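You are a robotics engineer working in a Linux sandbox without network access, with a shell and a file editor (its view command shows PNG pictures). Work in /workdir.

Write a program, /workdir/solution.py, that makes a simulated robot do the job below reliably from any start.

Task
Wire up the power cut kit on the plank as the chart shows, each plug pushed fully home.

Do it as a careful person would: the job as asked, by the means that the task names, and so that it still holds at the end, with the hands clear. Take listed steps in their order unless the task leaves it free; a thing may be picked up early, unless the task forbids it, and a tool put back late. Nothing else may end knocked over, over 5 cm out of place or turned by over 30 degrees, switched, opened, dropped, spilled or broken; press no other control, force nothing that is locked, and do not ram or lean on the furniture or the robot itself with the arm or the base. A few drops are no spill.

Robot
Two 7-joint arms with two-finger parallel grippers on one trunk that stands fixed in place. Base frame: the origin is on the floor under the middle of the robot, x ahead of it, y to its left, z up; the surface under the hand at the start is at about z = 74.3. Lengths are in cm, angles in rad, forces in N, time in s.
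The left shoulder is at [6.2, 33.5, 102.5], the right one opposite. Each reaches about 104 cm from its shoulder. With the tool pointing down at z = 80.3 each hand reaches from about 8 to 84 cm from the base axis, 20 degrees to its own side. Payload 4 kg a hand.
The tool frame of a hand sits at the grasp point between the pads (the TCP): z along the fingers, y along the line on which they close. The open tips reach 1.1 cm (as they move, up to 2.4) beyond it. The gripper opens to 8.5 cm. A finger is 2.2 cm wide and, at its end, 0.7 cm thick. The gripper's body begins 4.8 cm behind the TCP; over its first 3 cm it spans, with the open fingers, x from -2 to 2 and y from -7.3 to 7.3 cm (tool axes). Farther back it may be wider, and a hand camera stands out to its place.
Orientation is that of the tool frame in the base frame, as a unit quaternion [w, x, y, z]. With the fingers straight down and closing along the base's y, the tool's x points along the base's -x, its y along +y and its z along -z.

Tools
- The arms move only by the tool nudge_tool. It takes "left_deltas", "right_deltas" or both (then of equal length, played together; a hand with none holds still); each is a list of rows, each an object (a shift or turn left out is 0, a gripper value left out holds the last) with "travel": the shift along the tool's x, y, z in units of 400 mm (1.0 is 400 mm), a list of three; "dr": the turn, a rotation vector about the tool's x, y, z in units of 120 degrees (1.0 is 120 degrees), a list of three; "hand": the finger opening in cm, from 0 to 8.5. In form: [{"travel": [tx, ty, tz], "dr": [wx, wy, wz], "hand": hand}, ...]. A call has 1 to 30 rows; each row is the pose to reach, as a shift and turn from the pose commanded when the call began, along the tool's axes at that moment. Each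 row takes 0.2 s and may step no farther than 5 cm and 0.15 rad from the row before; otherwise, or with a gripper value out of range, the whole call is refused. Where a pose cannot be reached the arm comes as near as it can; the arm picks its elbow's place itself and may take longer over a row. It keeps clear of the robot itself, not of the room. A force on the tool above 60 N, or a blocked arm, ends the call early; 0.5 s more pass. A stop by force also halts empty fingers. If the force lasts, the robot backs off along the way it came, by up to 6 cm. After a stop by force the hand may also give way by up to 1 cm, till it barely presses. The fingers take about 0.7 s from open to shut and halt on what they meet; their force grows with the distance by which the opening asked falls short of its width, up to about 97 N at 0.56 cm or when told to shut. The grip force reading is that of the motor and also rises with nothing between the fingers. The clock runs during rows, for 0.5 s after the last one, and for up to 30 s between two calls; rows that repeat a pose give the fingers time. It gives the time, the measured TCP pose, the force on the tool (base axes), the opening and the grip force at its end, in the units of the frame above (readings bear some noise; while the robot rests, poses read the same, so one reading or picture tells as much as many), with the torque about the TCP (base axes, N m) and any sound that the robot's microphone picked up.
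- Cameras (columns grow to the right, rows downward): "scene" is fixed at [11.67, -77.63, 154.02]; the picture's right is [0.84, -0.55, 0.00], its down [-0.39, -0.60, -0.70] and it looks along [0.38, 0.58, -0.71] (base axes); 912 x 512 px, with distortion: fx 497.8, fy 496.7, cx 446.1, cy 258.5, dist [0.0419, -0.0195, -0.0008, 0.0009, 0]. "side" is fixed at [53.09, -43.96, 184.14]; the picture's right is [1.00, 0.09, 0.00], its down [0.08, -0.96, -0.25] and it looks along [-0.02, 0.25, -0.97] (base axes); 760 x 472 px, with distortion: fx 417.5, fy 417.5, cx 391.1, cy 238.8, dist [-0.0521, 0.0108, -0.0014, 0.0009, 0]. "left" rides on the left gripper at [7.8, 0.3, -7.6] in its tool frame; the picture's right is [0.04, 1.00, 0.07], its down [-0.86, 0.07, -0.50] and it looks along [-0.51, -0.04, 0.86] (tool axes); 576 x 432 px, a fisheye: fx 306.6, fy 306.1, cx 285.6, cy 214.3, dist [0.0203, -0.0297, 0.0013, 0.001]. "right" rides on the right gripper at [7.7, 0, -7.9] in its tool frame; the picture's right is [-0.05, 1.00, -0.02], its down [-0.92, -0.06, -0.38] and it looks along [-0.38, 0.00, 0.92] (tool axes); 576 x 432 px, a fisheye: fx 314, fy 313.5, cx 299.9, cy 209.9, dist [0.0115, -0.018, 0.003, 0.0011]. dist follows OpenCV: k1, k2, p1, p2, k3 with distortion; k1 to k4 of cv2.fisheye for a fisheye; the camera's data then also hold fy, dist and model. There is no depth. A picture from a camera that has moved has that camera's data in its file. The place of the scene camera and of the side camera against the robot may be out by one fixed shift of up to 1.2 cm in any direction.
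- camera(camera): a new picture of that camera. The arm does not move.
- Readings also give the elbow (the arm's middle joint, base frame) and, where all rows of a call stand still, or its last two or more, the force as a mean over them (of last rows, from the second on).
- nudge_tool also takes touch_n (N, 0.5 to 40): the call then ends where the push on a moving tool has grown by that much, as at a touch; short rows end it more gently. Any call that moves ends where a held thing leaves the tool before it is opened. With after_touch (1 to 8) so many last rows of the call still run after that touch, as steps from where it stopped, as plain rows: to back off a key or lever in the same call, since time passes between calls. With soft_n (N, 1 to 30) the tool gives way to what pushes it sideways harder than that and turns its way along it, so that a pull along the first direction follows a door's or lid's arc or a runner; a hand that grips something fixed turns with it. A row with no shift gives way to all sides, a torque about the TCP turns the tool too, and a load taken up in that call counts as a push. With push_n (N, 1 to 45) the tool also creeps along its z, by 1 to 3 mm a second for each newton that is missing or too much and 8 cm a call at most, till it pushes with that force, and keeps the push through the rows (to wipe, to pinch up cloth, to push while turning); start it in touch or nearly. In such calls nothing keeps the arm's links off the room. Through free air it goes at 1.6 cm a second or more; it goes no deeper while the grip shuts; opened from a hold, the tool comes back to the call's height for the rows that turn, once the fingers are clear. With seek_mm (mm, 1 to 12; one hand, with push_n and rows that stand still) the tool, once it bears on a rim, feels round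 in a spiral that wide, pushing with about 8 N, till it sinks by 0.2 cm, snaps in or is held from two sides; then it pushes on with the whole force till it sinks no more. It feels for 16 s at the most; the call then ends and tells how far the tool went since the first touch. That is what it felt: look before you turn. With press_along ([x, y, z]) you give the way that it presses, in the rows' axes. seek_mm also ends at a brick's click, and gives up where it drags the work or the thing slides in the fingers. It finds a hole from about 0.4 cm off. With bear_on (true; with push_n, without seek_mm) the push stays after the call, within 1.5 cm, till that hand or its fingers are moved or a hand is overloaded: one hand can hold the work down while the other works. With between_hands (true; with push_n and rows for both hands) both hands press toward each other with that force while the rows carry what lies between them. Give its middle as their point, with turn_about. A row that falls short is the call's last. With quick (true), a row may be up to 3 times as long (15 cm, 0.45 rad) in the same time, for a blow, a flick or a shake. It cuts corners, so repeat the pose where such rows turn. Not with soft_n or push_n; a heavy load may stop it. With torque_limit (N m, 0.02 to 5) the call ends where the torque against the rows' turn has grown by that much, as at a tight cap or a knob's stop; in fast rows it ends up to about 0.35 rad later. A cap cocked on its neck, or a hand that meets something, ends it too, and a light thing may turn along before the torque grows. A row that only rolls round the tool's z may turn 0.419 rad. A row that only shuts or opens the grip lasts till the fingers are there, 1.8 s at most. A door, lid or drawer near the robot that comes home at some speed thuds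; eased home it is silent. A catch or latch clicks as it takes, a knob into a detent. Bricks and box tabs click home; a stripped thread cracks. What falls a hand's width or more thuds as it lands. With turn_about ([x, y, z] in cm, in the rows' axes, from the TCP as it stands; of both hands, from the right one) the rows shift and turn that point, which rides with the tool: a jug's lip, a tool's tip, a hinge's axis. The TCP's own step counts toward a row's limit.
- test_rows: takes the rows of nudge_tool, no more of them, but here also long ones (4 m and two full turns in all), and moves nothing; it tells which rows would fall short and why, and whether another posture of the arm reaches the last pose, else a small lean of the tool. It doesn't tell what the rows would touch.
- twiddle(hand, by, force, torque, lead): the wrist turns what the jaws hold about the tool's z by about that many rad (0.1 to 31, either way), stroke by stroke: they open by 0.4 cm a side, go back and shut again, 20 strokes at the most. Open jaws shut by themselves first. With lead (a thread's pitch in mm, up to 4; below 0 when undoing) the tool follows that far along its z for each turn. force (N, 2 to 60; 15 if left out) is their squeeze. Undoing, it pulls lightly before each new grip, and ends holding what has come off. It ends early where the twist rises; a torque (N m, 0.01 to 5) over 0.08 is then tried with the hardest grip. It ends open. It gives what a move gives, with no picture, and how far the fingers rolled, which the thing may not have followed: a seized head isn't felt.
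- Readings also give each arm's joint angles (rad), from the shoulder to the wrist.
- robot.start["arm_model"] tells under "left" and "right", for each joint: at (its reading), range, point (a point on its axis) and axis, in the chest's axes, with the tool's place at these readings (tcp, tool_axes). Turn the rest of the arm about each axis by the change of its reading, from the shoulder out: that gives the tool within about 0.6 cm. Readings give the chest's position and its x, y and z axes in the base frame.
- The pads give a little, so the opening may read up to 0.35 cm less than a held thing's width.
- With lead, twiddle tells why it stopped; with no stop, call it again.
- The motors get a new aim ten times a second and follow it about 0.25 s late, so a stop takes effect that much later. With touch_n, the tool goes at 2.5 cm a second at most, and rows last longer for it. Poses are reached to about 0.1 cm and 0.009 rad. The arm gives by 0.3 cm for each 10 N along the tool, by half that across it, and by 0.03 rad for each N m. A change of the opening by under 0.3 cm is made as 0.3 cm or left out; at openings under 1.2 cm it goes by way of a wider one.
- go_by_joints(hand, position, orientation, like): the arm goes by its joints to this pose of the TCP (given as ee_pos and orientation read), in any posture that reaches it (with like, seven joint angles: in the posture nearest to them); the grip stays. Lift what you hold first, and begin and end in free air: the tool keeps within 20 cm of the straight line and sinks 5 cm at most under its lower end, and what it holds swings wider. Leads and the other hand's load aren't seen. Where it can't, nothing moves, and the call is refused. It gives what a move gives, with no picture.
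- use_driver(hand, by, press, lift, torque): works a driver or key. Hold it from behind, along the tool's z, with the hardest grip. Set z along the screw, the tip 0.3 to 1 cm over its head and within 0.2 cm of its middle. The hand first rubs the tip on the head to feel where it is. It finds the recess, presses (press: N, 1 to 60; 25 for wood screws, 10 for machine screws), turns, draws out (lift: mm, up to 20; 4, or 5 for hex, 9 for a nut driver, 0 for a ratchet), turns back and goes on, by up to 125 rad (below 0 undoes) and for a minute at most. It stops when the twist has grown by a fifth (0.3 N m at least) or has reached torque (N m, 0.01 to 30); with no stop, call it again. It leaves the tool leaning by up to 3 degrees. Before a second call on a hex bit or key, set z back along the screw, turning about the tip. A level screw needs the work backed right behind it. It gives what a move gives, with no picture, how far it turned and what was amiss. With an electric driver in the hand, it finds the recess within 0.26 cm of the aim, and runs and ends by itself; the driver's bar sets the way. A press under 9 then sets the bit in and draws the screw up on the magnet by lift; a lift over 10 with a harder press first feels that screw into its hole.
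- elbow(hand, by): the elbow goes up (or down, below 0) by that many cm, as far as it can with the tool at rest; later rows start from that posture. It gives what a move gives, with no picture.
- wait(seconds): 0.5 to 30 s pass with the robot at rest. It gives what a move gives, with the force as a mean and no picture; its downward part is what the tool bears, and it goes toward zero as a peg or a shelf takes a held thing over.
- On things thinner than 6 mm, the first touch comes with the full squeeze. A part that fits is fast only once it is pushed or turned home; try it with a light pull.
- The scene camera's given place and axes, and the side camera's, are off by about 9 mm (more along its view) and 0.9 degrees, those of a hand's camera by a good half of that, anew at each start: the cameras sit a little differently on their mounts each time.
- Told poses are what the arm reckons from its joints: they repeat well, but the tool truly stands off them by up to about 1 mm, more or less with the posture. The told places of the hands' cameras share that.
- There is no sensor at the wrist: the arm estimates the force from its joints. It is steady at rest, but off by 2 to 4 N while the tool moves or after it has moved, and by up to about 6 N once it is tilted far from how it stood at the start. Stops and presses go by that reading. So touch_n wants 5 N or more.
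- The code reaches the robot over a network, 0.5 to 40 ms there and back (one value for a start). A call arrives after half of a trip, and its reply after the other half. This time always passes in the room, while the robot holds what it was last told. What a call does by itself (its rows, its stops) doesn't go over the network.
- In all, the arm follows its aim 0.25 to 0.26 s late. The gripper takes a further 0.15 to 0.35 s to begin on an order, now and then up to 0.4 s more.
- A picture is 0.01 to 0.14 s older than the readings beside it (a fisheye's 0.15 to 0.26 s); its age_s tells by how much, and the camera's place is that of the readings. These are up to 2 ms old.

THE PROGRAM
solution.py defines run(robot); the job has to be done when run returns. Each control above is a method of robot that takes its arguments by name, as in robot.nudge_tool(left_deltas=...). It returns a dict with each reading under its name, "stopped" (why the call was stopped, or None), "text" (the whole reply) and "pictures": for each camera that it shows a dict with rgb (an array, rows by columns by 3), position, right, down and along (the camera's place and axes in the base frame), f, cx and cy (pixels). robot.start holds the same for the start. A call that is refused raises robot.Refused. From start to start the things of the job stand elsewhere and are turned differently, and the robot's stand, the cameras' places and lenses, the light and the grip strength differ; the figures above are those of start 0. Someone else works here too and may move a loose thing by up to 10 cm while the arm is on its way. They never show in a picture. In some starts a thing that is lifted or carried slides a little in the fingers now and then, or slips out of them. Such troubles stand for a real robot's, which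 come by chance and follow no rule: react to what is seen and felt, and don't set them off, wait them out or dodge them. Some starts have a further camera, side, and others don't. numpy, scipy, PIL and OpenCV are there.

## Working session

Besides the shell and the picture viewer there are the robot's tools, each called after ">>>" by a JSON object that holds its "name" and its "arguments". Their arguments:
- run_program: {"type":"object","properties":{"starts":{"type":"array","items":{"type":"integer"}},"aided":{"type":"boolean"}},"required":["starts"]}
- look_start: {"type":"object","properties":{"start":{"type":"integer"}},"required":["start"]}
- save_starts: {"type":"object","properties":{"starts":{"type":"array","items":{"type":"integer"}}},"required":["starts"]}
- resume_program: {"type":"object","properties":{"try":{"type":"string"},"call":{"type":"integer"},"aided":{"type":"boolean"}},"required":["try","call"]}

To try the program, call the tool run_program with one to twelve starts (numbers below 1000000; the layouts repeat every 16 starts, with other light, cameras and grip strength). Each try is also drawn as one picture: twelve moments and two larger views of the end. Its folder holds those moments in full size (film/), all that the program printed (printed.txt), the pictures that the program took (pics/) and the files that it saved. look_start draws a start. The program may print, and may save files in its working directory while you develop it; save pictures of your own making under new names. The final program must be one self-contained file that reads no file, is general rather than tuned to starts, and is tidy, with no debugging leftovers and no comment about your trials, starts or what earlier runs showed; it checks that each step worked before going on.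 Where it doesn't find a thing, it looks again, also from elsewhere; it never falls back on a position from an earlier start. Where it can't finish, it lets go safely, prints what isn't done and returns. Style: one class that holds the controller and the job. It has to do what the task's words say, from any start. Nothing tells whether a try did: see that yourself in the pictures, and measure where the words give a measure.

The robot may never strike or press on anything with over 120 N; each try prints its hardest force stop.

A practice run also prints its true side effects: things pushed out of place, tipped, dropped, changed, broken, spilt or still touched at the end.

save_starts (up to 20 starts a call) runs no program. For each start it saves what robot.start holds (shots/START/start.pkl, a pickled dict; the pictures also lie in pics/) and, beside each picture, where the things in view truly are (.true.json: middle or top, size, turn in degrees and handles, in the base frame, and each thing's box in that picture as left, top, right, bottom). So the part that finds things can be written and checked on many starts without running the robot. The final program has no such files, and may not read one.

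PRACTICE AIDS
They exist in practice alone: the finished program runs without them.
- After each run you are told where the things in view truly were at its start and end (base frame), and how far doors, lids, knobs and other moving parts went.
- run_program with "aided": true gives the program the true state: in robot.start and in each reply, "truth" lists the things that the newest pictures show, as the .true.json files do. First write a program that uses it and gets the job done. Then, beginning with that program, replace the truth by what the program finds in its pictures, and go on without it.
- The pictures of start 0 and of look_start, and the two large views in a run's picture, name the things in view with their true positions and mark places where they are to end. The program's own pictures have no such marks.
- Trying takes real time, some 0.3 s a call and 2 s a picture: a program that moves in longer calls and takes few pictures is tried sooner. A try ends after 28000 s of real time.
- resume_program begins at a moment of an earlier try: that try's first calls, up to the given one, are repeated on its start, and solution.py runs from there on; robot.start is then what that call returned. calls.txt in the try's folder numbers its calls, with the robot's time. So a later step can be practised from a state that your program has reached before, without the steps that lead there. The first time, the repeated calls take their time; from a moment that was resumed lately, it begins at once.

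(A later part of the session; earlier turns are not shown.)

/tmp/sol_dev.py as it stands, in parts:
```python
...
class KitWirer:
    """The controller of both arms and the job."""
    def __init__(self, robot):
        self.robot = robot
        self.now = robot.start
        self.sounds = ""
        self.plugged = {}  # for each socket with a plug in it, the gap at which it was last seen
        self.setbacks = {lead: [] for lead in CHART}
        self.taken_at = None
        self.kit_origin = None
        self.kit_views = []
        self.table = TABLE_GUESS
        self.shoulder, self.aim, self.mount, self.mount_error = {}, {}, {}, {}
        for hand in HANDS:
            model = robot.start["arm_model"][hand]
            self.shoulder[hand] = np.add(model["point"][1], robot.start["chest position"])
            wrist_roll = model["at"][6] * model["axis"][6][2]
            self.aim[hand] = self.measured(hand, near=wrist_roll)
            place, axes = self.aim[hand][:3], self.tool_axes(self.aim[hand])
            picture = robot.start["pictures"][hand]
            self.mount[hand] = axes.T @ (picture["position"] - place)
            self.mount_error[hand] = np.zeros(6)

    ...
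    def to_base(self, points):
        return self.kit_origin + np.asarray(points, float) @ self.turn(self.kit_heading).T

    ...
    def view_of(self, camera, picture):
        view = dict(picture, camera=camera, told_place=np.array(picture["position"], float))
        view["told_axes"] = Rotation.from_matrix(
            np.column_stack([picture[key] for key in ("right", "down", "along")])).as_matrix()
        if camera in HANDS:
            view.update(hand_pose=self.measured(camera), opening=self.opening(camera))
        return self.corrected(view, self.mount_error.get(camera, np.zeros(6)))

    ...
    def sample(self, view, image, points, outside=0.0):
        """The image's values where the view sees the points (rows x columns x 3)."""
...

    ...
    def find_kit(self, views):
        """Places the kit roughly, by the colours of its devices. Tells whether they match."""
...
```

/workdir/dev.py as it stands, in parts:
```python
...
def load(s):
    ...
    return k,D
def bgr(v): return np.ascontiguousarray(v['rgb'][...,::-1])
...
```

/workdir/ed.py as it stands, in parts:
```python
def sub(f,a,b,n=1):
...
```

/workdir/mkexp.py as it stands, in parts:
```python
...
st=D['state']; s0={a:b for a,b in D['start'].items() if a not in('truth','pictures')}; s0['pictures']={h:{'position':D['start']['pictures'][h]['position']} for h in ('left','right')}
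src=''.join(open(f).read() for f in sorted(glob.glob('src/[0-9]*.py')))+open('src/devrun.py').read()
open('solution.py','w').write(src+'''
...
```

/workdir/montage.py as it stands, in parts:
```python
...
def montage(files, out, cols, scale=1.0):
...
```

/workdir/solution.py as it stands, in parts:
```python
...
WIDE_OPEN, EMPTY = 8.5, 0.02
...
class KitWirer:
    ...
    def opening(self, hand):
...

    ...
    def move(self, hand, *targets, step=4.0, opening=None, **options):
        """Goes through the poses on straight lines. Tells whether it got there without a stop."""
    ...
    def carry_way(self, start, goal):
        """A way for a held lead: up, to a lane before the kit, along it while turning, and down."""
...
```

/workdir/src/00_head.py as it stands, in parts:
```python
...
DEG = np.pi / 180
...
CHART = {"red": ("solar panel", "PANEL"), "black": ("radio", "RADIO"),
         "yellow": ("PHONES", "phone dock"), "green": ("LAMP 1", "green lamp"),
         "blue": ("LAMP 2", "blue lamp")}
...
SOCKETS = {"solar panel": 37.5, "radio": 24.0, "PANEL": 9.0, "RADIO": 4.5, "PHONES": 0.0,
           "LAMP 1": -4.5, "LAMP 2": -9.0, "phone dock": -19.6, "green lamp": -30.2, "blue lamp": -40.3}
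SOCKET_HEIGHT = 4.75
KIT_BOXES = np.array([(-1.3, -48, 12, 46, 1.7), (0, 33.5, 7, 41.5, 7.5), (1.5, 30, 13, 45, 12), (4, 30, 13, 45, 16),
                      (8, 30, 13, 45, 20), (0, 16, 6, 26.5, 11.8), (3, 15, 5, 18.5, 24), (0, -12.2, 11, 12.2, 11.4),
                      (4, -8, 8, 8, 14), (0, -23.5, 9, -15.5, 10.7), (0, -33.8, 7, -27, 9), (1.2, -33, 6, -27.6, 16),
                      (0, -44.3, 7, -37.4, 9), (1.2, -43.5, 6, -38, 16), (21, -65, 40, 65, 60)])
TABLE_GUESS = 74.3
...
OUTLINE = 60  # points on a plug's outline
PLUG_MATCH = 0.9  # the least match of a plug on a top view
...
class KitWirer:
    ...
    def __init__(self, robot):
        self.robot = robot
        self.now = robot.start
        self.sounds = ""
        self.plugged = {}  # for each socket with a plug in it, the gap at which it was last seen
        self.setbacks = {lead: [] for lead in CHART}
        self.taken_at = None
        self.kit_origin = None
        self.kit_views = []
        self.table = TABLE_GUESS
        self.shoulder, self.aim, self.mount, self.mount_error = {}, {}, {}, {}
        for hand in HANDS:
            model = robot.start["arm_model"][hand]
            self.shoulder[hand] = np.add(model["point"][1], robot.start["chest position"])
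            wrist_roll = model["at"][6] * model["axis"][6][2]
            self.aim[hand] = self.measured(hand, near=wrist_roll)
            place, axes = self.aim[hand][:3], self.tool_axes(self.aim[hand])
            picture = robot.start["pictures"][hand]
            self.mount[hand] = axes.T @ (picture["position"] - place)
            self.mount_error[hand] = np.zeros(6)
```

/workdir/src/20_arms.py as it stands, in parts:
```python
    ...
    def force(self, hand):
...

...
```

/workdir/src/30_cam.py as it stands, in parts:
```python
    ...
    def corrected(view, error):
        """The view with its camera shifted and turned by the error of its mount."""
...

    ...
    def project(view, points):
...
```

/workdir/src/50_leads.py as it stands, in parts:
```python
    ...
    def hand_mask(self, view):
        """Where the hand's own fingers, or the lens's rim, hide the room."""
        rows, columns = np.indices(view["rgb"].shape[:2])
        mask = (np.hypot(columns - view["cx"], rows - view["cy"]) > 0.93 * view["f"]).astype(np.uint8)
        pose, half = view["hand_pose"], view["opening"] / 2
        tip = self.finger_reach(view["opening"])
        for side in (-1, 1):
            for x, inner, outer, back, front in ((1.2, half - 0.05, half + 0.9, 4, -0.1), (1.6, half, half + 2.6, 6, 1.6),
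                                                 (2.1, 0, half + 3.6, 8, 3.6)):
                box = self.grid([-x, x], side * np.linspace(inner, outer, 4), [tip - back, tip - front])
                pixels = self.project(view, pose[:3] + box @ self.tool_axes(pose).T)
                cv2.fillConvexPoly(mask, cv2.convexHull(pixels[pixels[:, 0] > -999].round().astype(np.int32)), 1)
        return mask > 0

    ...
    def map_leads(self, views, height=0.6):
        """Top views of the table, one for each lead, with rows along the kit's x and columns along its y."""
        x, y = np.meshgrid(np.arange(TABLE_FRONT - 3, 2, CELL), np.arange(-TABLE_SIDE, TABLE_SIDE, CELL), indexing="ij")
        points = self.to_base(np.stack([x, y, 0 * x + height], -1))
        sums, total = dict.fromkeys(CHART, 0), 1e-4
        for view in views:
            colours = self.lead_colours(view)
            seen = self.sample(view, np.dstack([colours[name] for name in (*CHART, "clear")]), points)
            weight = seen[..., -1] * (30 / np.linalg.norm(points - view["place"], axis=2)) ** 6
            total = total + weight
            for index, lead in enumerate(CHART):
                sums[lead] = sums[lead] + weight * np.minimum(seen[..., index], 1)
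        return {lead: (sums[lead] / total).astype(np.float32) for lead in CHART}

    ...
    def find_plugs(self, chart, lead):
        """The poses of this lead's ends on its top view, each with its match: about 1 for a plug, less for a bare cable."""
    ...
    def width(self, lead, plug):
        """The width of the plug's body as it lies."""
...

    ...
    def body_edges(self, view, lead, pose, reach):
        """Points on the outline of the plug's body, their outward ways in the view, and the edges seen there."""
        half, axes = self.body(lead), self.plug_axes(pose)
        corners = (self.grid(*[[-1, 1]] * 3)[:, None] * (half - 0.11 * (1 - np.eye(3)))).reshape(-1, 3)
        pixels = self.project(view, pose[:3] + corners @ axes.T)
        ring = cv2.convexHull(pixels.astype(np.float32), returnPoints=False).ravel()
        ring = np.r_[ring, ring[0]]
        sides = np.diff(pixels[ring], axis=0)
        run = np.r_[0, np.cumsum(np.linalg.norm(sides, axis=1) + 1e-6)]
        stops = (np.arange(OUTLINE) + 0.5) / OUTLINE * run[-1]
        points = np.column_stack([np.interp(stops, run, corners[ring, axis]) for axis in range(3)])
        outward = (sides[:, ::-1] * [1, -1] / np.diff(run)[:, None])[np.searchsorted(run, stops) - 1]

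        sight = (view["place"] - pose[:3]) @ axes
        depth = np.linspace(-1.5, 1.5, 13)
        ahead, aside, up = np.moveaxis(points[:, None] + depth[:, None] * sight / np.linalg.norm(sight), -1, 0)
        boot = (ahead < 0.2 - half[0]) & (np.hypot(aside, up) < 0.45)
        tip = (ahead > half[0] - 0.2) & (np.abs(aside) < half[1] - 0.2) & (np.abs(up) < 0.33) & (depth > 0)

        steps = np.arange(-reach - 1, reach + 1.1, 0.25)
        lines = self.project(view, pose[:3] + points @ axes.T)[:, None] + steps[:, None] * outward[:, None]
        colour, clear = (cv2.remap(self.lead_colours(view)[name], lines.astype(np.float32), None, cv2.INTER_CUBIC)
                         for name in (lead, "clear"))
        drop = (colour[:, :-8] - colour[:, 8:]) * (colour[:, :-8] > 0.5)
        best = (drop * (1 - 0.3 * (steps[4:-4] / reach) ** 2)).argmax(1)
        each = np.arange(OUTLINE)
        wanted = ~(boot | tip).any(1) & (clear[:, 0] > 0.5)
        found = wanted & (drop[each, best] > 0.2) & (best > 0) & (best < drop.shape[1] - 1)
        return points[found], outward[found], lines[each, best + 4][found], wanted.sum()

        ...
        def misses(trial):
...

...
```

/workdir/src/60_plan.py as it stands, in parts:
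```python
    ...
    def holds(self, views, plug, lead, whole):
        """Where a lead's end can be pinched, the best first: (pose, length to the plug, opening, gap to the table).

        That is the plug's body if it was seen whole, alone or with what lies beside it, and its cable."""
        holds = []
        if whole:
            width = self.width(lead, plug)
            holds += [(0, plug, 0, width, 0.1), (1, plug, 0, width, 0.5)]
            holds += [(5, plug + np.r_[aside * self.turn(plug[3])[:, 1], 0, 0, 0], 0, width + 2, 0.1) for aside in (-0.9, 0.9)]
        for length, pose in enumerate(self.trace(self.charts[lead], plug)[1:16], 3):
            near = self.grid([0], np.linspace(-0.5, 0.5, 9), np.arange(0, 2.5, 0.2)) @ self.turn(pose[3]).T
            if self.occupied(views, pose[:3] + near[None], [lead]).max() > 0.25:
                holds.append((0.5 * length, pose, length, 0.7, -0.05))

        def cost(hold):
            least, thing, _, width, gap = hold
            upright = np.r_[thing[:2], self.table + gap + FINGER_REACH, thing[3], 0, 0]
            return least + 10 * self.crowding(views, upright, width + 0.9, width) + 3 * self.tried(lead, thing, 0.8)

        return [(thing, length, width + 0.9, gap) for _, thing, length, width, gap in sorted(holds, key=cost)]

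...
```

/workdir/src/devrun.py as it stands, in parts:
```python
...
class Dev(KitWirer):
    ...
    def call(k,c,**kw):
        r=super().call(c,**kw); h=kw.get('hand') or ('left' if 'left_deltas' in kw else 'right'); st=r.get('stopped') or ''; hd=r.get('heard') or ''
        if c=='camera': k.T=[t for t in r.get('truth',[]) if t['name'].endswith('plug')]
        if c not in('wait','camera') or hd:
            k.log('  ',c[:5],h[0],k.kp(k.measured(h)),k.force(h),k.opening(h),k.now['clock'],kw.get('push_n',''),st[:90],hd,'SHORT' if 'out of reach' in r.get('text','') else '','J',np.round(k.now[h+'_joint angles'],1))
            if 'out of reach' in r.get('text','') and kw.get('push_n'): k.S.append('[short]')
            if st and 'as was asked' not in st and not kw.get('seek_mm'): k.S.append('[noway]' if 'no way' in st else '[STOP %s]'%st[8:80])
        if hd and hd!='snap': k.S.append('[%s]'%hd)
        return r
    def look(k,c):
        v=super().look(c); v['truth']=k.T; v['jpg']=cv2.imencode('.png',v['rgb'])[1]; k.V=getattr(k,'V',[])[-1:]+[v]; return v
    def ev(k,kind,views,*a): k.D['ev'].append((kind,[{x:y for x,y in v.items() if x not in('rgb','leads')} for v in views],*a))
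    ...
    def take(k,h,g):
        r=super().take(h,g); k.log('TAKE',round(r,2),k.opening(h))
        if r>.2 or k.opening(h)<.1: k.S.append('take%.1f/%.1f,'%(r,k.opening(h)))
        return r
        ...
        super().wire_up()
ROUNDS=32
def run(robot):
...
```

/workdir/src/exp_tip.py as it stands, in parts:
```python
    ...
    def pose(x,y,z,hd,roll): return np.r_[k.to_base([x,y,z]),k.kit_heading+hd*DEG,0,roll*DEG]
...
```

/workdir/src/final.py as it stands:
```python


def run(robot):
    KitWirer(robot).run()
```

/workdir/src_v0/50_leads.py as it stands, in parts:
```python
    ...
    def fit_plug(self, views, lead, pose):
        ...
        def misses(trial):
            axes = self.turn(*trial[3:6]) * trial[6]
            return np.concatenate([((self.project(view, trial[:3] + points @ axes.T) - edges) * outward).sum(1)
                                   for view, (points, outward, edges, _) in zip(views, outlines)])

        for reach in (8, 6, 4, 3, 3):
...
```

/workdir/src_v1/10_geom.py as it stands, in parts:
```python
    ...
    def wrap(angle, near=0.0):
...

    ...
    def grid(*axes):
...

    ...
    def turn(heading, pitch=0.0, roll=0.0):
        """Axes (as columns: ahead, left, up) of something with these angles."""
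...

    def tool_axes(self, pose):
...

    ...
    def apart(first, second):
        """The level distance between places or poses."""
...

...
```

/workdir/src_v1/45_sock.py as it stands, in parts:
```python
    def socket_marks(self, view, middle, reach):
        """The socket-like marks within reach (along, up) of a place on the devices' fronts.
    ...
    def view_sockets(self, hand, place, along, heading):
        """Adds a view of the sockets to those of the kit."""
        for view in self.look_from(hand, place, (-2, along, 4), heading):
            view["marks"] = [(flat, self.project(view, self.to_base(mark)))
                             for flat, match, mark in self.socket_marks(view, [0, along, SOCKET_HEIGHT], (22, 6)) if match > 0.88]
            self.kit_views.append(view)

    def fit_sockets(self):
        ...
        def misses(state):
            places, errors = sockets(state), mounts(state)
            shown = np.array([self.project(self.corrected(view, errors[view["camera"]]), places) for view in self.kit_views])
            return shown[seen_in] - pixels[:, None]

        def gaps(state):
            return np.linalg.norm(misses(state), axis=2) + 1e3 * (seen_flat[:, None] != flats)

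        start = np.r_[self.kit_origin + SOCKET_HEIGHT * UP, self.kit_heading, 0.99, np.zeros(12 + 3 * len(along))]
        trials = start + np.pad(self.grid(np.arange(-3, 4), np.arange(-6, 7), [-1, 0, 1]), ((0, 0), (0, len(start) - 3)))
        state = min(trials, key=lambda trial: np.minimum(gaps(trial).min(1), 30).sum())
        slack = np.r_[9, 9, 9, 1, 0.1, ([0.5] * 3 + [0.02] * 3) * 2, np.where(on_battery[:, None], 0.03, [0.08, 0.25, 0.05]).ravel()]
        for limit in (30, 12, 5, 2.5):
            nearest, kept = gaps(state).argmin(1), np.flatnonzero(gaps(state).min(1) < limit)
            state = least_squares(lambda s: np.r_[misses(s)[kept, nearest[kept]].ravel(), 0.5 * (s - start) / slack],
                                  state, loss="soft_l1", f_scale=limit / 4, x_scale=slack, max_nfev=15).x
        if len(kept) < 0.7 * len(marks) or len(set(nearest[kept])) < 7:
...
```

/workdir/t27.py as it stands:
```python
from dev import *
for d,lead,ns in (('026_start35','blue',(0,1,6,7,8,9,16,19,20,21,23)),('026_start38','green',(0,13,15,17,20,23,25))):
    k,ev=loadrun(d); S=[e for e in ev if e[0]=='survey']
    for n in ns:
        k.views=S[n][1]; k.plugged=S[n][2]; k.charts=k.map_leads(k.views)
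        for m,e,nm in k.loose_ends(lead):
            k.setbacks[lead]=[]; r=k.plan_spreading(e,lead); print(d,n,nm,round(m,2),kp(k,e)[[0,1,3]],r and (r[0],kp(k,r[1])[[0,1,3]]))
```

```bash
cd /workdir && grep -h -E "HELD|SEAT" runs/031*/log.txt; for s in 36 214; do awk -v n=2 '/^=====/{p=($2==n)} p' runs/031_start$s/log.txt | grep -A16 -B3 TAKE | sed -E 's/stopped.*J/ STOP J/; s/ +/ /g' | cut -c1-150; done
```

```text
HELD solar panel tip err [-0.07 -0.01 -0.09] [-0.89  3.  ]
SEAT solar panel 0.21 [-1.31  0.14 -0.2 ]
HELD PANEL tip err [-0.05  0.03 -0.06] [0.11 2.  ]
SEAT PANEL 0.04 [-1.22  0.09 -0.13]
HELD RADIO tip err [-0.06 -0.04  0.01] [-0.89  3.  ]
SEAT RADIO 0.25 [-1.28  0.04 -0.13]
HELD solar panel tip err [-0.05  0.02 -0.16] [-0.53  3.  ]
SEAT solar panel -0.07 [-1.3   0.01 -0.28]
HELD PANEL tip err [-0.01  0.07 -0.2 ] [-0.53  3.  ]
SEAT PANEL -0.02 [-1.14  0.15 -0.19]
HELD RADIO tip err [-0.01  0.08 -0.09] [-1.53  3.  ]
SEAT RADIO 0.26 [-1.35  0.06 -0.21]
 nudge l [ -25.33 20.37 4.21 -113.57 29.9 -0.02] [-1.3 -0.4 -0.3] 2.64 334.2 J [-0.2 0.8 -0.4 1.9 -0.4 0.7 2.2]
 nudge l [ -25.29 20.37 2.66 -113.57 29.9 -0.02] [-1.2 -0.2 0.8] 2.64 335.8 J [-0.2 0.9 -0.4 1.9 -0.4 0.7 2.2]
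 nudge l [ -25.28 20.37 2.78 -113.57 29.9 -0.02] [-0.4 -0.4 0.9] 1.68 337.1 J [-0.2 0.9 -0.4 1.9 -0.4 0.7 2.2]
TAKE 0.06 1.68
 nudge l [-4.98 4.54 6.84 -0.09 33.25 0.05] [-1.2 -1.5 0.7] 1.68 355.6 J [ 1.2 1.1 1. 1.6 -1.1 0.5 0.2]
HELD RADIO tip err [-0.01 0.08 -0.09] [-1.53 3. ]
 elbow l [-4.94 4.49 6.89 -0.09 33.25 0.05] [-0.8 -0.4 0.8] 1.68 358.4 J [ 1.3 1.2 1.3 1.6 -1.4 0.7 0.3]
 nudge l [-3.78 4.51 6.88 -0.02 32.78 0.27] [-3.1 0.8 1.2] 1.68 361.0 J [ 1.2 1.2 1.3 1.5 -1.4 0.7 0.3]
 nudge l [-3.37 4.37 7.1 0.02 31.8 0.03] [-18. 1.1 0.9] 1.68 364.7 18 J [ 1.2 1.2 1.3 1.5 -1.3 0.8 0.2]
ROCK 18 [ 0.2 -0.12 0.12]
 nudge l [-3.43 4.54 7.07 0.1 32.88 -0.12] [-3.5 -1.7 0. ] 1.68 365.4 J [ 1.2 1.2 1.2 1.5 -1.3 0.7 0.3]
 nudge l [-3.18 4.53 7.05 0.02 30.02 0.06] [-26.2 2.8 0.4] 1.65 369.4 27 J [ 1.2 1.2 1.2 1.5 -1.3 0.8 0.2]
ROCK 27 [ 0.33 0.05 -0.04]
 nudge l [-3.26 4.56 6.93 -0.04 32.05 -0.19] [-10.2 -2.8 -1.2] 1.65 370.1 J [ 1.2 1.2 1.2 1.5 -1.3 0.7 0.2]
 nudge l [-3.29 4.57 6.92 0.1 32.63 -0.12] [-4.1 -1.1 0.4] 1.65 370.8 J [ 1.2 1.2 1.2 1.5 -1.3 0.7 0.2]
 nudge l [-1.95 4.51 7.09 0.03 26.23 -0.36] [-2.2 -0.3 -0.7] 1.65 375.3 36 STOP J [ 1.1 1.2 1.2 1.4 -1.2 0.8 0.1]
ROCK 36 [ 1.39 0.01 -0.23]
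 nudge l [-2.14 4.51 6.82 -0.12 32.77 -0.06] [-2.5 0.2 2.5] 1.65 376.0 J [ 1.2 1.2 1.2 1.5 -1.3 0.7 0.2]
 nudge l [-1.92 4.51 7.04 0.08 26.12 -0.14] [-5.8 0.9 4.1] 1.65 380.2 36 STOP J [ 1.1 1.2 1.2 1.4 -1.2 0.8 0.1]
ROCK 36 [ 1.42 0.02 -0.29]
 nudge l [ -24.2 21.62 4.24 -106.34 30.08 0.11] [-0.1 0. 2. ] 2.72 382.5 J [-0.4 0.8 -0.2 1.9 -0.4 0.8 2.4]
 nudge l [ -24.18 21.61 2.67 -106.34 30.08 0.11] [-0.3 0.5 -0.5] 2.72 384.0 J [-0.4 0.8 -0.2 1.9 -0.4 0.8 2.4]
 nudge l [ -24.17 21.61 2.69 -106.34 30.08 0.11] [-0.1 0.3 0. ] 1.68 385.1 J [-0.4 0.8 -0.2 1.9 -0.4 0.8 2.4]
TAKE -0.03 1.68
 nudge l [-4.95 4.54 6.85 -0.09 32.77 -0.12] [-0.5 -1.4 0.7] 1.68 403.6 J [ 0.2 0.8 -0.4 1.8 -1.7 -0.5 1.4]
HELD RADIO tip err [-0.06 -0.04 0.01] [-0.89 3. ]
 elbow l [-4.94 4.56 6.8 0.05 32.77 -0.04] [-0.4 0.1 -0.3] 1.68 406.9 J [-0.1 1. -1. 1.8 -1.4 -0.9 1.4]
 nudge l [-3.77 4.57 6.88 0.05 32.88 -0.04] [-0.8 0.4 0.6] 1.68 409.4 J [-0.1 1. -1. 1.7 -1.4 -0.9 1.4]
 nudge l [-2.69 4.57 7.02 0.14 31.22 0.31] [-14.5 2.9 -3.6] 1.68 413.1 18 J [-0.1 1. -0.9 1.7 -1.5 -0.9 1.5]
ROCK 18 [0.89 0.04 0.04]
 nudge l [-2.68 4.62 6.92 -0.09 32.77 -0.12] [-2. -3.4 -4.1] 1.68 413.9 snap J [-0.1 1. -0.9 1.7 -1.5 -0.9 1.5]
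 nudge l [-2.68 4.6 6.92 0.19 32.99 0.04] [-4.3 -0.6 0.1] 1.68 414.6 J [-0.1 1. -0.9 1.7 -1.5 -0.9 1.5]
 nudge l [-2.69 4.58 6.9 0.3 33.35 0. ] [0.1 0.7 1.5] 1.68 415.4 J [-0.1 1. -0.9 1.7 -1.4 -0.9 1.4]
 nudge l [-2.43 4.56 7.01 0.09 30.61 0.56] [-28.2 6.9 2.8] 1.68 419.1 27 J [-0.1 1. -0.9 1.6 -1.6 -0.9 1.6]
ROCK 27 [ 1.12 0.04 -0.01]
 nudge l [-2.49 4.61 6.92 -0.27 32.52 -0.3 ] [-2.1 -4. -3.1] 1.68 419.8 J [-0.1 1. -0.9 1.7 -1.5 -0.9 1.5]
 nudge l [-2.5 4.59 6.91 0.02 32.74 -0.15] [-3.5 -1.3 -1.2] 1.68 420.6 J [-0.1 1. -0.9 1.7 -1.5 -0.9 1.5]
 nudge l [-2.37 4.63 6.99 -0.03 33.25 0.1 ] [-0.7 -0.5 -0.5] 2.69 422.1 J [-0.1 1. -0.9 1.7 -1.5 -0.9 1.5]
 nudge l [-4.58 4.67 11.29 -0.03 33.25 0.1 ] [-1.6 -0.8 0.5] 2.69 424.7 J [-0.1 0.9 -0.9 1.7 -1.6 -0.9 1.5]
 nudge l [-4.55 4.66 16.03 -0.06 33.24 -0.01] [-0.4 0.6 0.3] 2.69 427.1 J [-0.1 0.8 -1. 1.7 -1.7 -0.9 1.6]
```

```bash
cd /workdir && cat > t30.py <<'E'
from dev import *
ims=[]
for s in range(200,240):
    S=pickle.load(open('shots/%d/start.pkl'%s,'rb')); k=KitWirer(types.SimpleNamespace(start=S)); V=[k.view_of(c,p) for c,p in S['pictures'].items()]
    ok=k.find_kit(V)
    if not ok: print(s,'no kit'); continue
    v=[v for v in V if v['camera']=='scene'][0]
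    z,y=np.meshgrid(np.linspace(36,0,110),np.linspace(45,-45,300),indexing='ij')
    im=k.sample(v,bgr(v),k.to_base(np.stack([22+.2*z,y,z],-1))); cv2.putText(im,str(s),(2,12),0,.4,(0,255,255),1); ims.append(im)
montage(ims,'v/a.png',5)
E
python3 t30.py
```

```text
(no output)
```

View /workdir/v/a.png

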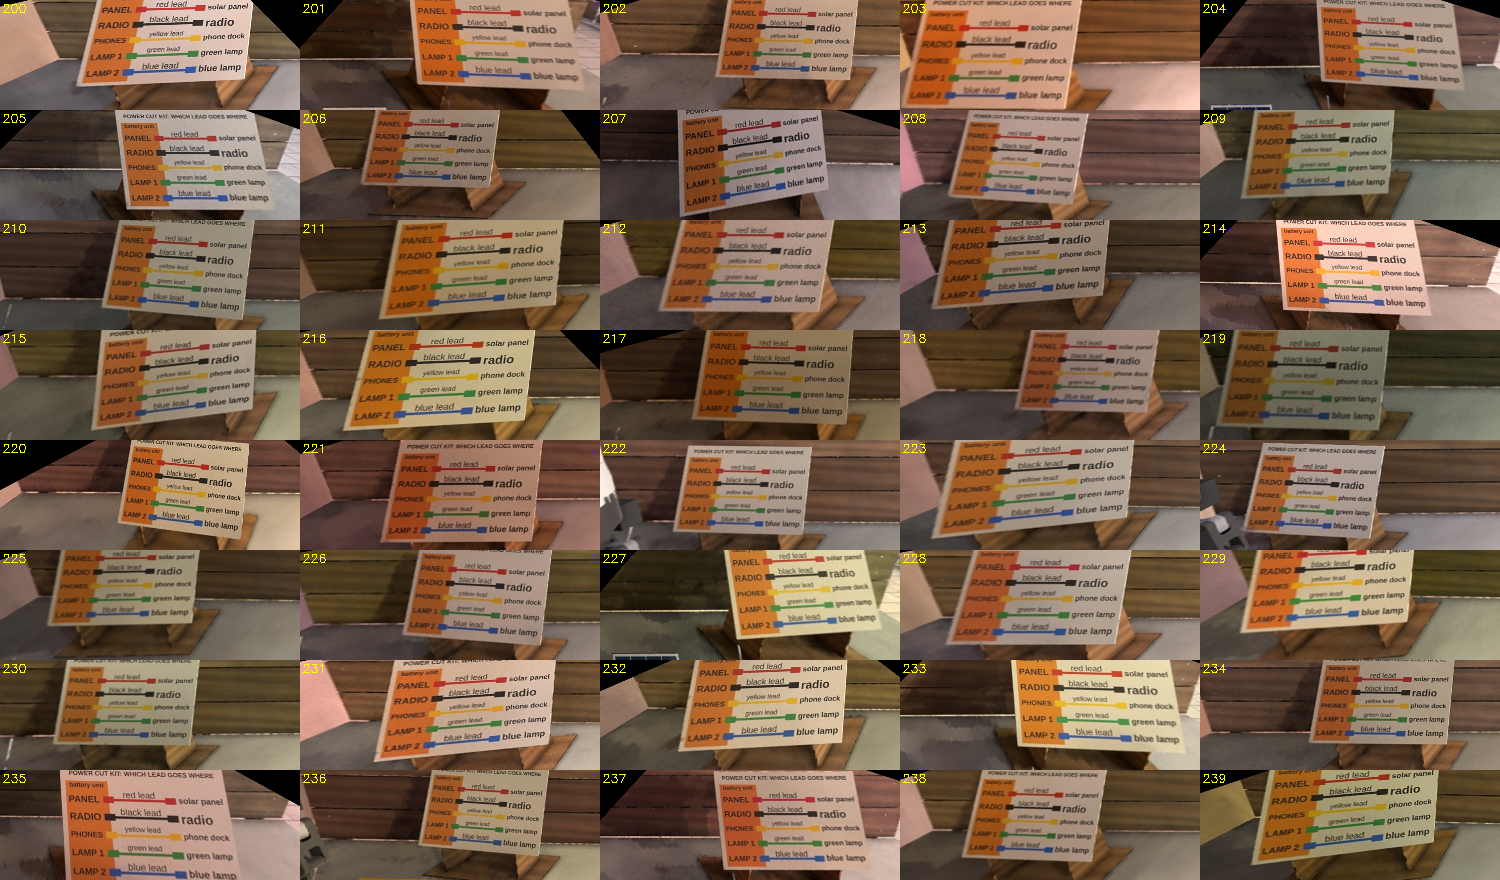

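```bash
cd /workdir && awk 'length>120{print FILENAME":"FNR": "$0}' src/[0-9]*.py; cat src/[0-9]*.py src/final.py > /tmp/f.py; python3 - <<'E'
import re,ast
s=open('/tmp/f.py').read(); t=ast.parse(s)
names=[n.id for a in t.body if isinstance(a,ast.Assign) for n in ast.walk(a.targets[0]) if isinstance(n,ast.Name)]
print([n for n in names if len(re.findall(r'\b%s\b'%n,s))<2])
print([n for n in re.findall(r'def (\w+)',s) if len(re.findall(r'\b%s\b'%n,s))<2])
print(sorted(set(re.findall(r'self\.(\w+)\b(?!\()',s))))
E
python3 -m pyflakes /tmp/f.py 2>&1 | head; python3 --version; wc /tmp/f.py
```

```text
src/10_geom.py:60:         boxes = np.array([*KIT_BOXES, *((-4.5, SOCKETS[name] - 0.7, 0, SOCKETS[name] + 0.7, 5.3) for name in self.plugged)])
src/20_arms.py:52:             if stopped or np.linalg.norm(miss[:3]) > 0.6 + 0.07 * np.linalg.norm(self.force(hand)) or np.linalg.norm(miss[3:]) > 0.08:
src/45_sock.py:37:                              for flat, match, mark in self.socket_marks(view, [0, along, SOCKET_HEIGHT], (22, 6)) if match > 0.88]
src/45_sock.py:59:             shown = np.array([self.project(self.corrected(view, errors[view["camera"]]), places) for view in self.kit_views])
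src/45_sock.py:66:         trials = start + np.pad(self.grid(np.arange(-3, 4), np.arange(-6, 7), [-1, 0, 1]), ((0, 0), (0, len(start) - 3)))
src/45_sock.py:68:         slack = np.r_[9, 9, 9, 1, 0.1, ([0.5] * 3 + [0.02] * 3) * 2, np.where(on_battery[:, None], 0.03, [0.08, 0.25, 0.05]).ravel()]
src/50_leads.py:11:             for x, inner, outer, back, front in ((1.2, half - 0.05, half + 0.9, 4, -0.1), (1.6, half, half + 2.6, 6, 1.6),
src/50_leads.py:41:             ratio = rgb * (cv2.blur(bare, (71, 71))[..., None] + 0.01) / (cv2.blur(rgb * bare[..., None], (71, 71)) + 0.01 * white)
src/50_leads.py:48:             leads = {lead: np.clip((saturation * value - 0.06) / strength, 0, 1) * (np.abs(self.wrap((hue - tint) * DEG)) < width * DEG)
src/50_leads.py:95:         """The poses of this lead's ends on its top view, each with its match: about 1 for a plug, less for a bare cable."""
src/50_leads.py:98:         zones = [(0.1 - length, length - 0.1, -1, width - 0.05, 0.6), (0.1 - length, length - 0.1, 0.3, width - 0.05, 0.5),
src/50_leads.py:104:             if not any((np.abs((pose - other)[:3] @ self.turn(other[3])) < [2.6, 1.6 * width, 1]).all() for _, other in plugs):
src/50_leads.py:178:         slack = np.array([1, 1, 0.5, 0.5, 0.2, 0.3, 0.02, 0.2]) * np.where([0, 0, level, 0, level, level, 0, 0], 0.01, 1)
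src/50_leads.py:183:             return trial[7] + np.concatenate([((self.project(view, trial[:3] + points @ axes.T) - edges) * outward).sum(1)
src/50_leads.py:193:         return state[:6], np.exp(-misses(state) ** 2 / 2).sum() / max(sum(outline[3] for outline in outlines), OUTLINE / 2)
src/60_plan.py:99:             holds += [(5, plug + np.r_[aside * self.turn(plug[3])[:, 1], 0, 0, 0], 0, width + 2, 0.1) for aside in (-0.9, 0.9)]
src/60_plan.py:132:         parted = any(match > PLUG_MATCH and self.apart(other, plug) > 3 for match, other in self.find_plugs(chart, lead))
src/70_work.py:41:         return self.move(hand, *self.carry_way(self.aim[hand], goal), step=2.5, touch_n=14) and self.opening(hand) > EMPTY
[]
['__init__']
['aim', 'charts', 'kit_heading', 'kit_origin', 'kit_views', 'mount', 'mount_error', 'now', 'plugged', 'robot', 'setbacks', 'shoulder', 'sightings', 'socket', 'sounds', 'table', 'taken_at', 'views']
python3.13: No module named pyflakes
Python 3.13.15
 1250  8311 69323 /tmp/f.py
```

```bash
cd /workdir && rm -rf src_v2 && cp -r src src_v2 && cat > e.py <<'E'
from ed import *
sub('10_geom.py','''        boxes = np.array([*KIT_BOXES, *((-4.5, SOCKETS[name] - 0.7, 0, SOCKETS[name] + 0.7, 5.3) for name in self.plugged)])
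''','''        plugs = [(-4.5, SOCKETS[name] - 0.7, 0, SOCKETS[name] + 0.7, 5.3) for name in self.plugged]
        boxes = np.array([*KIT_BOXES, *plugs])
''')
sub('20_arms.py','''            if stopped or np.linalg.norm(miss[:3]) > 0.6 + 0.07 * np.linalg.norm(self.force(hand)) or np.linalg.norm(miss[3:]) > 0.08:
''','''            give = 0.6 + 0.07 * np.linalg.norm(self.force(hand))
            if stopped or np.linalg.norm(miss[:3]) > give or np.linalg.norm(miss[3:]) > 0.08:
''')
sub('45_sock.py','''            view["marks"] = [(flat, self.project(view, self.to_base(mark)))
                             for flat, match, mark in self.socket_marks(view, [0, along, SOCKET_HEIGHT], (22, 6)) if match > 0.88]
''','''            marks = self.socket_marks(view, [0, along, SOCKET_HEIGHT], (22, 6))
            view["marks"] = [(flat, self.project(view, self.to_base(at))) for flat, match, at in marks if match > 0.88]
''')
sub('45_sock.py','''            shown = np.array([self.project(self.corrected(view, errors[view["camera"]]), places) for view in self.kit_views])
            return shown[seen_in] - pixels[:, None]
''','''            shown = [self.project(self.corrected(view, errors[view["camera"]]), places) for view in self.kit_views]
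            return np.array(shown)[seen_in] - pixels[:, None]
''')
sub('45_sock.py','''        start = np.r_[self.kit_origin''','''        # The state: the middle socket's place, heading, size, both mounts' errors, then each socket's own offset.
        start = np.r_[self.kit_origin''')
sub('45_sock.py','''        trials = start + np.pad(self.grid(np.arange(-3, 4), np.arange(-6, 7), [-1, 0, 1]), ((0, 0), (0, len(start) - 3)))
''','''        shifts = self.grid(np.arange(-3, 4), np.arange(-6, 7), [-1, 0, 1])
        trials = start + np.pad(shifts, ((0, 0), (0, len(start) - 3)))
''')
sub('45_sock.py','''        slack = np.r_[9, 9, 9, 1, 0.1, ([0.5] * 3 + [0.02] * 3) * 2, np.where(on_battery[:, None], 0.03, [0.08, 0.25, 0.05]).ravel()]
''','''        slack = np.r_[9, 9, 9, 1, 0.1, ([0.5] * 3 + [0.02] * 3) * 2,
                      np.where(on_battery[:, None], 0.03, [0.08, 0.25, 0.05]).ravel()]
''')
sub('50_leads.py','''        for side in (-1, 1):
            for x, inner, outer, back, front in ((1.2, half - 0.05, half + 0.9, 4, -0.1), (1.6, half, half + 2.6, 6, 1.6),
                                                 (2.1, 0, half + 3.6, 8, 3.6)):
                box = self.grid([-x, x], side * np.linspace(inner, outer, 4), [tip - back, tip - front])
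                pixels = self.project(view, pose[:3] + box @ self.tool_axes(pose).T)
                cv2.fillConvexPoly(mask, cv2.convexHull(pixels[pixels[:, 0] > -999].round().astype(np.int32)), 1)
''','''        links = ((1.2, half - 0.05, half + 0.9, 4, -0.1), (1.6, half, half + 2.6, 6, 1.6), (2.1, 0, half + 3.6, 8, 3.6))
        for side, (x, inner, outer, back, front) in product((-1, 1), links):
            box = self.grid([-x, x], side * np.linspace(inner, outer, 4), [tip - back, tip - front])
            pixels = self.project(view, pose[:3] + box @ self.tool_axes(pose).T)
            cv2.fillConvexPoly(mask, cv2.convexHull(pixels[pixels[:, 0] > -999].round().astype(np.int32)), 1)
''')
sub('50_leads.py','''            ratio = rgb * (cv2.blur(bare, (71, 71))[..., None] + 0.01) / (cv2.blur(rgb * bare[..., None], (71, 71)) + 0.01 * white)
''','''            share = cv2.blur(bare, (71, 71))[..., None] + 0.01
            ratio = rgb * share / (cv2.blur(rgb * bare[..., None], (71, 71)) + 0.01 * white)
''')
sub('50_leads.py','''            leads = {lead: np.clip((saturation * value - 0.06) / strength, 0, 1) * (np.abs(self.wrap((hue - tint) * DEG)) < width * DEG)
''','''            chroma = saturation * value - 0.06
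            leads = {lead: np.clip(chroma / strength, 0, 1) * (np.abs(self.wrap((hue - tint) * DEG)) < width * DEG)
''')
sub('50_leads.py',"""The poses of this lead's ends on its top view, each with its match: about 1 for a plug, less for a bare cable.""","""This lead's ends on its top view as (match, pose). A plug matches by about 1, a bare cable by less.""")
sub('50_leads.py','''        zones = [(0.1 - length, length - 0.1, -1, width - 0.05, 0.6), (0.1 - length, length - 0.1, 0.3, width - 0.05, 0.5),
                 (-3.0, -1.5, -1, 0.2, 0.3), (-2.6, -1.6, 0.5, width + 0.3, -0.25),
                 (-length, length, width + 0.3, width + 0.6, -0.3), (beyond, beyond + 1, -1, 0.4, -0.45)]
''','''        zones = [(0.1 - length, length - 0.1, -1, width - 0.05, 0.6),  # the body
                 (0.1 - length, length - 0.1, 0.3, width - 0.05, 0.5),  # its flanks
                 (-3.0, -1.5, -1, 0.2, 0.3),  # the cable
                 (-2.6, -1.6, 0.5, width + 0.3, -0.25),  # beside the cable
                 (-length, length, width + 0.3, width + 0.6, -0.3),  # beside the body
                 (beyond, beyond + 1, -1, 0.4, -0.45)]  # ahead of it
''')
sub('50_leads.py','''            if not any((np.abs((pose - other)[:3] @ self.turn(other[3])) < [2.6, 1.6 * width, 1]).all() for _, other in plugs):
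''','''            offsets = [np.abs((pose - other)[:3] @ self.turn(other[3])) for _, other in plugs]
            if not any(ahead < 2.6 and aside < 1.6 * width for ahead, aside, _ in offsets):
''')
sub('50_leads.py','''        slack = np.array([1, 1, 0.5, 0.5, 0.2, 0.3, 0.02, 0.2]) * np.where([0, 0, level, 0, level, level, 0, 0], 0.01, 1)
''','''        free = 0.01 if level else 1
        slack = np.array([1, 1, 0.5 * free, 0.5, 0.2 * free, 0.3 * free, 0.02, 0.2])
''')
sub('50_leads.py','''            return trial[7] + np.concatenate([((self.project(view, trial[:3] + points @ axes.T) - edges) * outward).sum(1)
                                              for view, (points, outward, edges, _) in zip(views, outlines)])
''','''            return np.concatenate([((self.project(view, trial[:3] + points @ axes.T) - edges) * outward).sum(1)
                                   for view, (points, outward, edges, _) in zip(views, outlines)]) + trial[7]
''')
sub('50_leads.py','''        return state[:6], np.exp(-misses(state) ** 2 / 2).sum() / max(sum(outline[3] for outline in outlines), OUTLINE / 2)
''','''        wanted = max(sum(outline[3] for outline in outlines), OUTLINE / 2)
        return state[:6], np.exp(-misses(state) ** 2 / 2).sum() / wanted
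''')
sub('50_leads.py','''"""Points on the outline of the plug's body, their outward ways in the view, and the edges seen there."""''','''"""Points on the body's outline, their outward ways in the view, the edges there, and how many were sought."""''')
sub('60_plan.py','''            width = self.width(lead, plug)
            holds += [(0, plug, 0, width, 0.1), (1, plug, 0, width, 0.5)]
            holds += [(5, plug + np.r_[aside * self.turn(plug[3])[:, 1], 0, 0, 0], 0, width + 2, 0.1) for aside in (-0.9, 0.9)]
''','''            width, left = self.width(lead, plug), np.r_[self.turn(plug[3])[:, 1], 0, 0, 0]
            holds += [(0, plug, 0, width, 0.1), (1, plug, 0, width, 0.5)]
            holds += [(5, plug + aside * left, 0, width + 2, 0.1) for aside in (-0.9, 0.9)]
''')
sub('60_plan.py','''        parted = any(match > PLUG_MATCH and self.apart(other, plug) > 3 for match, other in self.find_plugs(chart, lead))
''','''        parted = any(match > PLUG_MATCH and self.apart(end, plug) > 3 for match, end in self.find_plugs(chart, lead))
''')
sub('00_head.py','''        self.setbacks = {lead: [] for lead in CHART}
        self.taken_at = None
        self.kit_origin = None
        self.kit_views = []
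        self.table = TABLE_GUESS
''','''        self.setbacks = {lead: [] for lead in CHART}  # where each lead was handled without getting plugged in
        self.taken_at = None
        self.kit_origin, self.kit_heading, self.table = None, None, TABLE_GUESS
        self.kit_views, self.socket, self.sightings = [], {}, {}
        self.views, self.charts = [], {}
''')
E
python3 e.py; sed -i -E 's/\bself\.charts\b/self.maps/g; s/\bchart\b([,)\.])/top_view\1/g' src/00_head.py src/50_leads.py src/60_plan.py src/70_work.py; grep -n -i "chart" src/[0-9]*.py | grep -v CHART; sed -i 's/k\.charts/k.maps/g' t27.py;  awk 'length>120{print FILENAME":"FNR": "$0}' src/[0-9]*.py; grep -n "top_view" src/[0-9]*.py | cut -c1-160; head -3 src/30_cam.py
```

```text
src/00_head.py:23:# The chart: each lead's two sockets, the left one first.
src/70_work.py:41:         return self.move(hand, *self.carry_way(self.aim[hand], goal), step=2.5, touch_n=14) and self.opening(hand) > EMPTY
src/50_leads.py:70:    def on_map(self, top_view, points):
src/50_leads.py:73:        return cv2.remap(top_view, cells.astype(np.float32), None, cv2.INTER_LINEAR)
src/50_leads.py:75:    def best_matches(self, top_view, zones, least, apart):
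src/50_leads.py:78:        best, headings, found = np.zeros_like(top_view), np.zeros(top_view.shape), []
src/50_leads.py:86:            match = cv2.filter2D(top_view, -1, pattern.astype(np.float32), borderType=cv2.BORDER_CONSTANT)
src/50_leads.py:95:    def find_plugs(self, top_view, lead):
src/50_leads.py:106:        for match, x, y, heading in self.best_matches(top_view, zones, 0.3, 1.0):
src/50_leads.py:113:    def trace(self, top_view, plug):
src/50_leads.py:119:            colour = self.on_map(top_view, poses[-1][:3] - np.linspace(0.5, 2, 9)[:, None, None] * ways).mean(0)
src/60_plan.py:131:        top_view, widths, folds = self.maps[lead], np.arange(1.6, 7, 0.1), []
src/60_plan.py:132:        parted = any(match > PLUG_MATCH and self.apart(end, plug) > 3 for match, end in self.find_plugs(top_view, lead))
src/60_plan.py:135:        for strand, side in product(self.trace(top_view, plug)[4:15], (1, -1)):
src/60_plan.py:137:            colour = self.on_map(top_view, across[None])[0]
src/60_plan.py:140:        return sorted(folds, key=lambda fold: max(self.on_map(top_view, self.fingertips(fold, 0.5)[None]).mean(), 0.02))
    # ------------------------------------------------------------------- cameras

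    def view_of(self, camera, picture):
```

```bash
cd /workdir && cat > e.py <<'E'
from ed import *
sub('70_work.py','''        return self.move(hand, *self.carry_way(self.aim[hand], goal), step=2.5, touch_n=14) and self.opening(hand) > EMPTY
''','''        arrived = self.move(hand, *self.carry_way(self.aim[hand], goal), step=2.5, touch_n=14)
        return arrived and self.opening(hand) > EMPTY
''')
sub('30_cam.py','    # ---','\n    # ---')
sub('50_leads.py','dict.fromkeys(CHART, 0), 1e-4','dict.fromkeys(CHART, 0), np.full(x.shape, 1e-4)')
sub('devrun.py',"k.S.append('[noway]' if 'no way' in st else '[STOP %s]'%st[8:80])","k.S.append('' if 'no way' in st else '[blk]' if 'blocked' in st and kw.get('push_n') else '[STOP %s]'%st[8:80])")
sub('devrun.py',"if r>.2 or k.opening(h)<.1:","if r>.2 or k.opening(h)<.1 and k.S[-1]!='(spread)':")
sub('devrun.py',"cv2.imencode('.png',v['rgb'])","cv2.imencode('.webp',v['rgb'],[cv2.IMWRITE_WEBP_QUALITY,98])")
sub('devrun.py',"ROUNDS=32","ROUNDS=45")
E
python3 e.py; python3 -c "
import cv2,numpy as np,time
im=cv2.imread('start0/pics/000_left.png'); t=time.time(); print(len(cv2.imencode('.webp',im,[cv2.IMWRITE_WEBP_QUALITY,98])[1]),time.time()-t,len(cv2.imencode('.png',im)[1]))"; python3 t27.py | tail -2; python3 t25.py | tail -3; cat src/[0-9]*.py src/devrun.py > solution.py
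```

```text
95110 0.02512645721435547 394475
026_start38 25 LAMP 1 0.97 [-14.25 -18.55   7.5 ] ('right', array([-27.98, -21.42,  25.83]))
026_start38 25 green lamp 1.15 [-15.3 -16.   60. ] ('right', array([-27.48, -21.35,  23.33]))
yellow 33 err mean [0.13 0.14 0.14] sd [0.07 0.08 0.08] max [0.15 0.3  0.3  0.3 ]
green 20 err mean [0.15 0.15 0.15] sd [0.12 0.12 0.07] max [0.18 0.35 0.38 0.37]
blue 18 err mean [0.17 0.15 0.14] sd [0.11 0.06 0.05] max [0.11 0.32 0.28 0.28]
```

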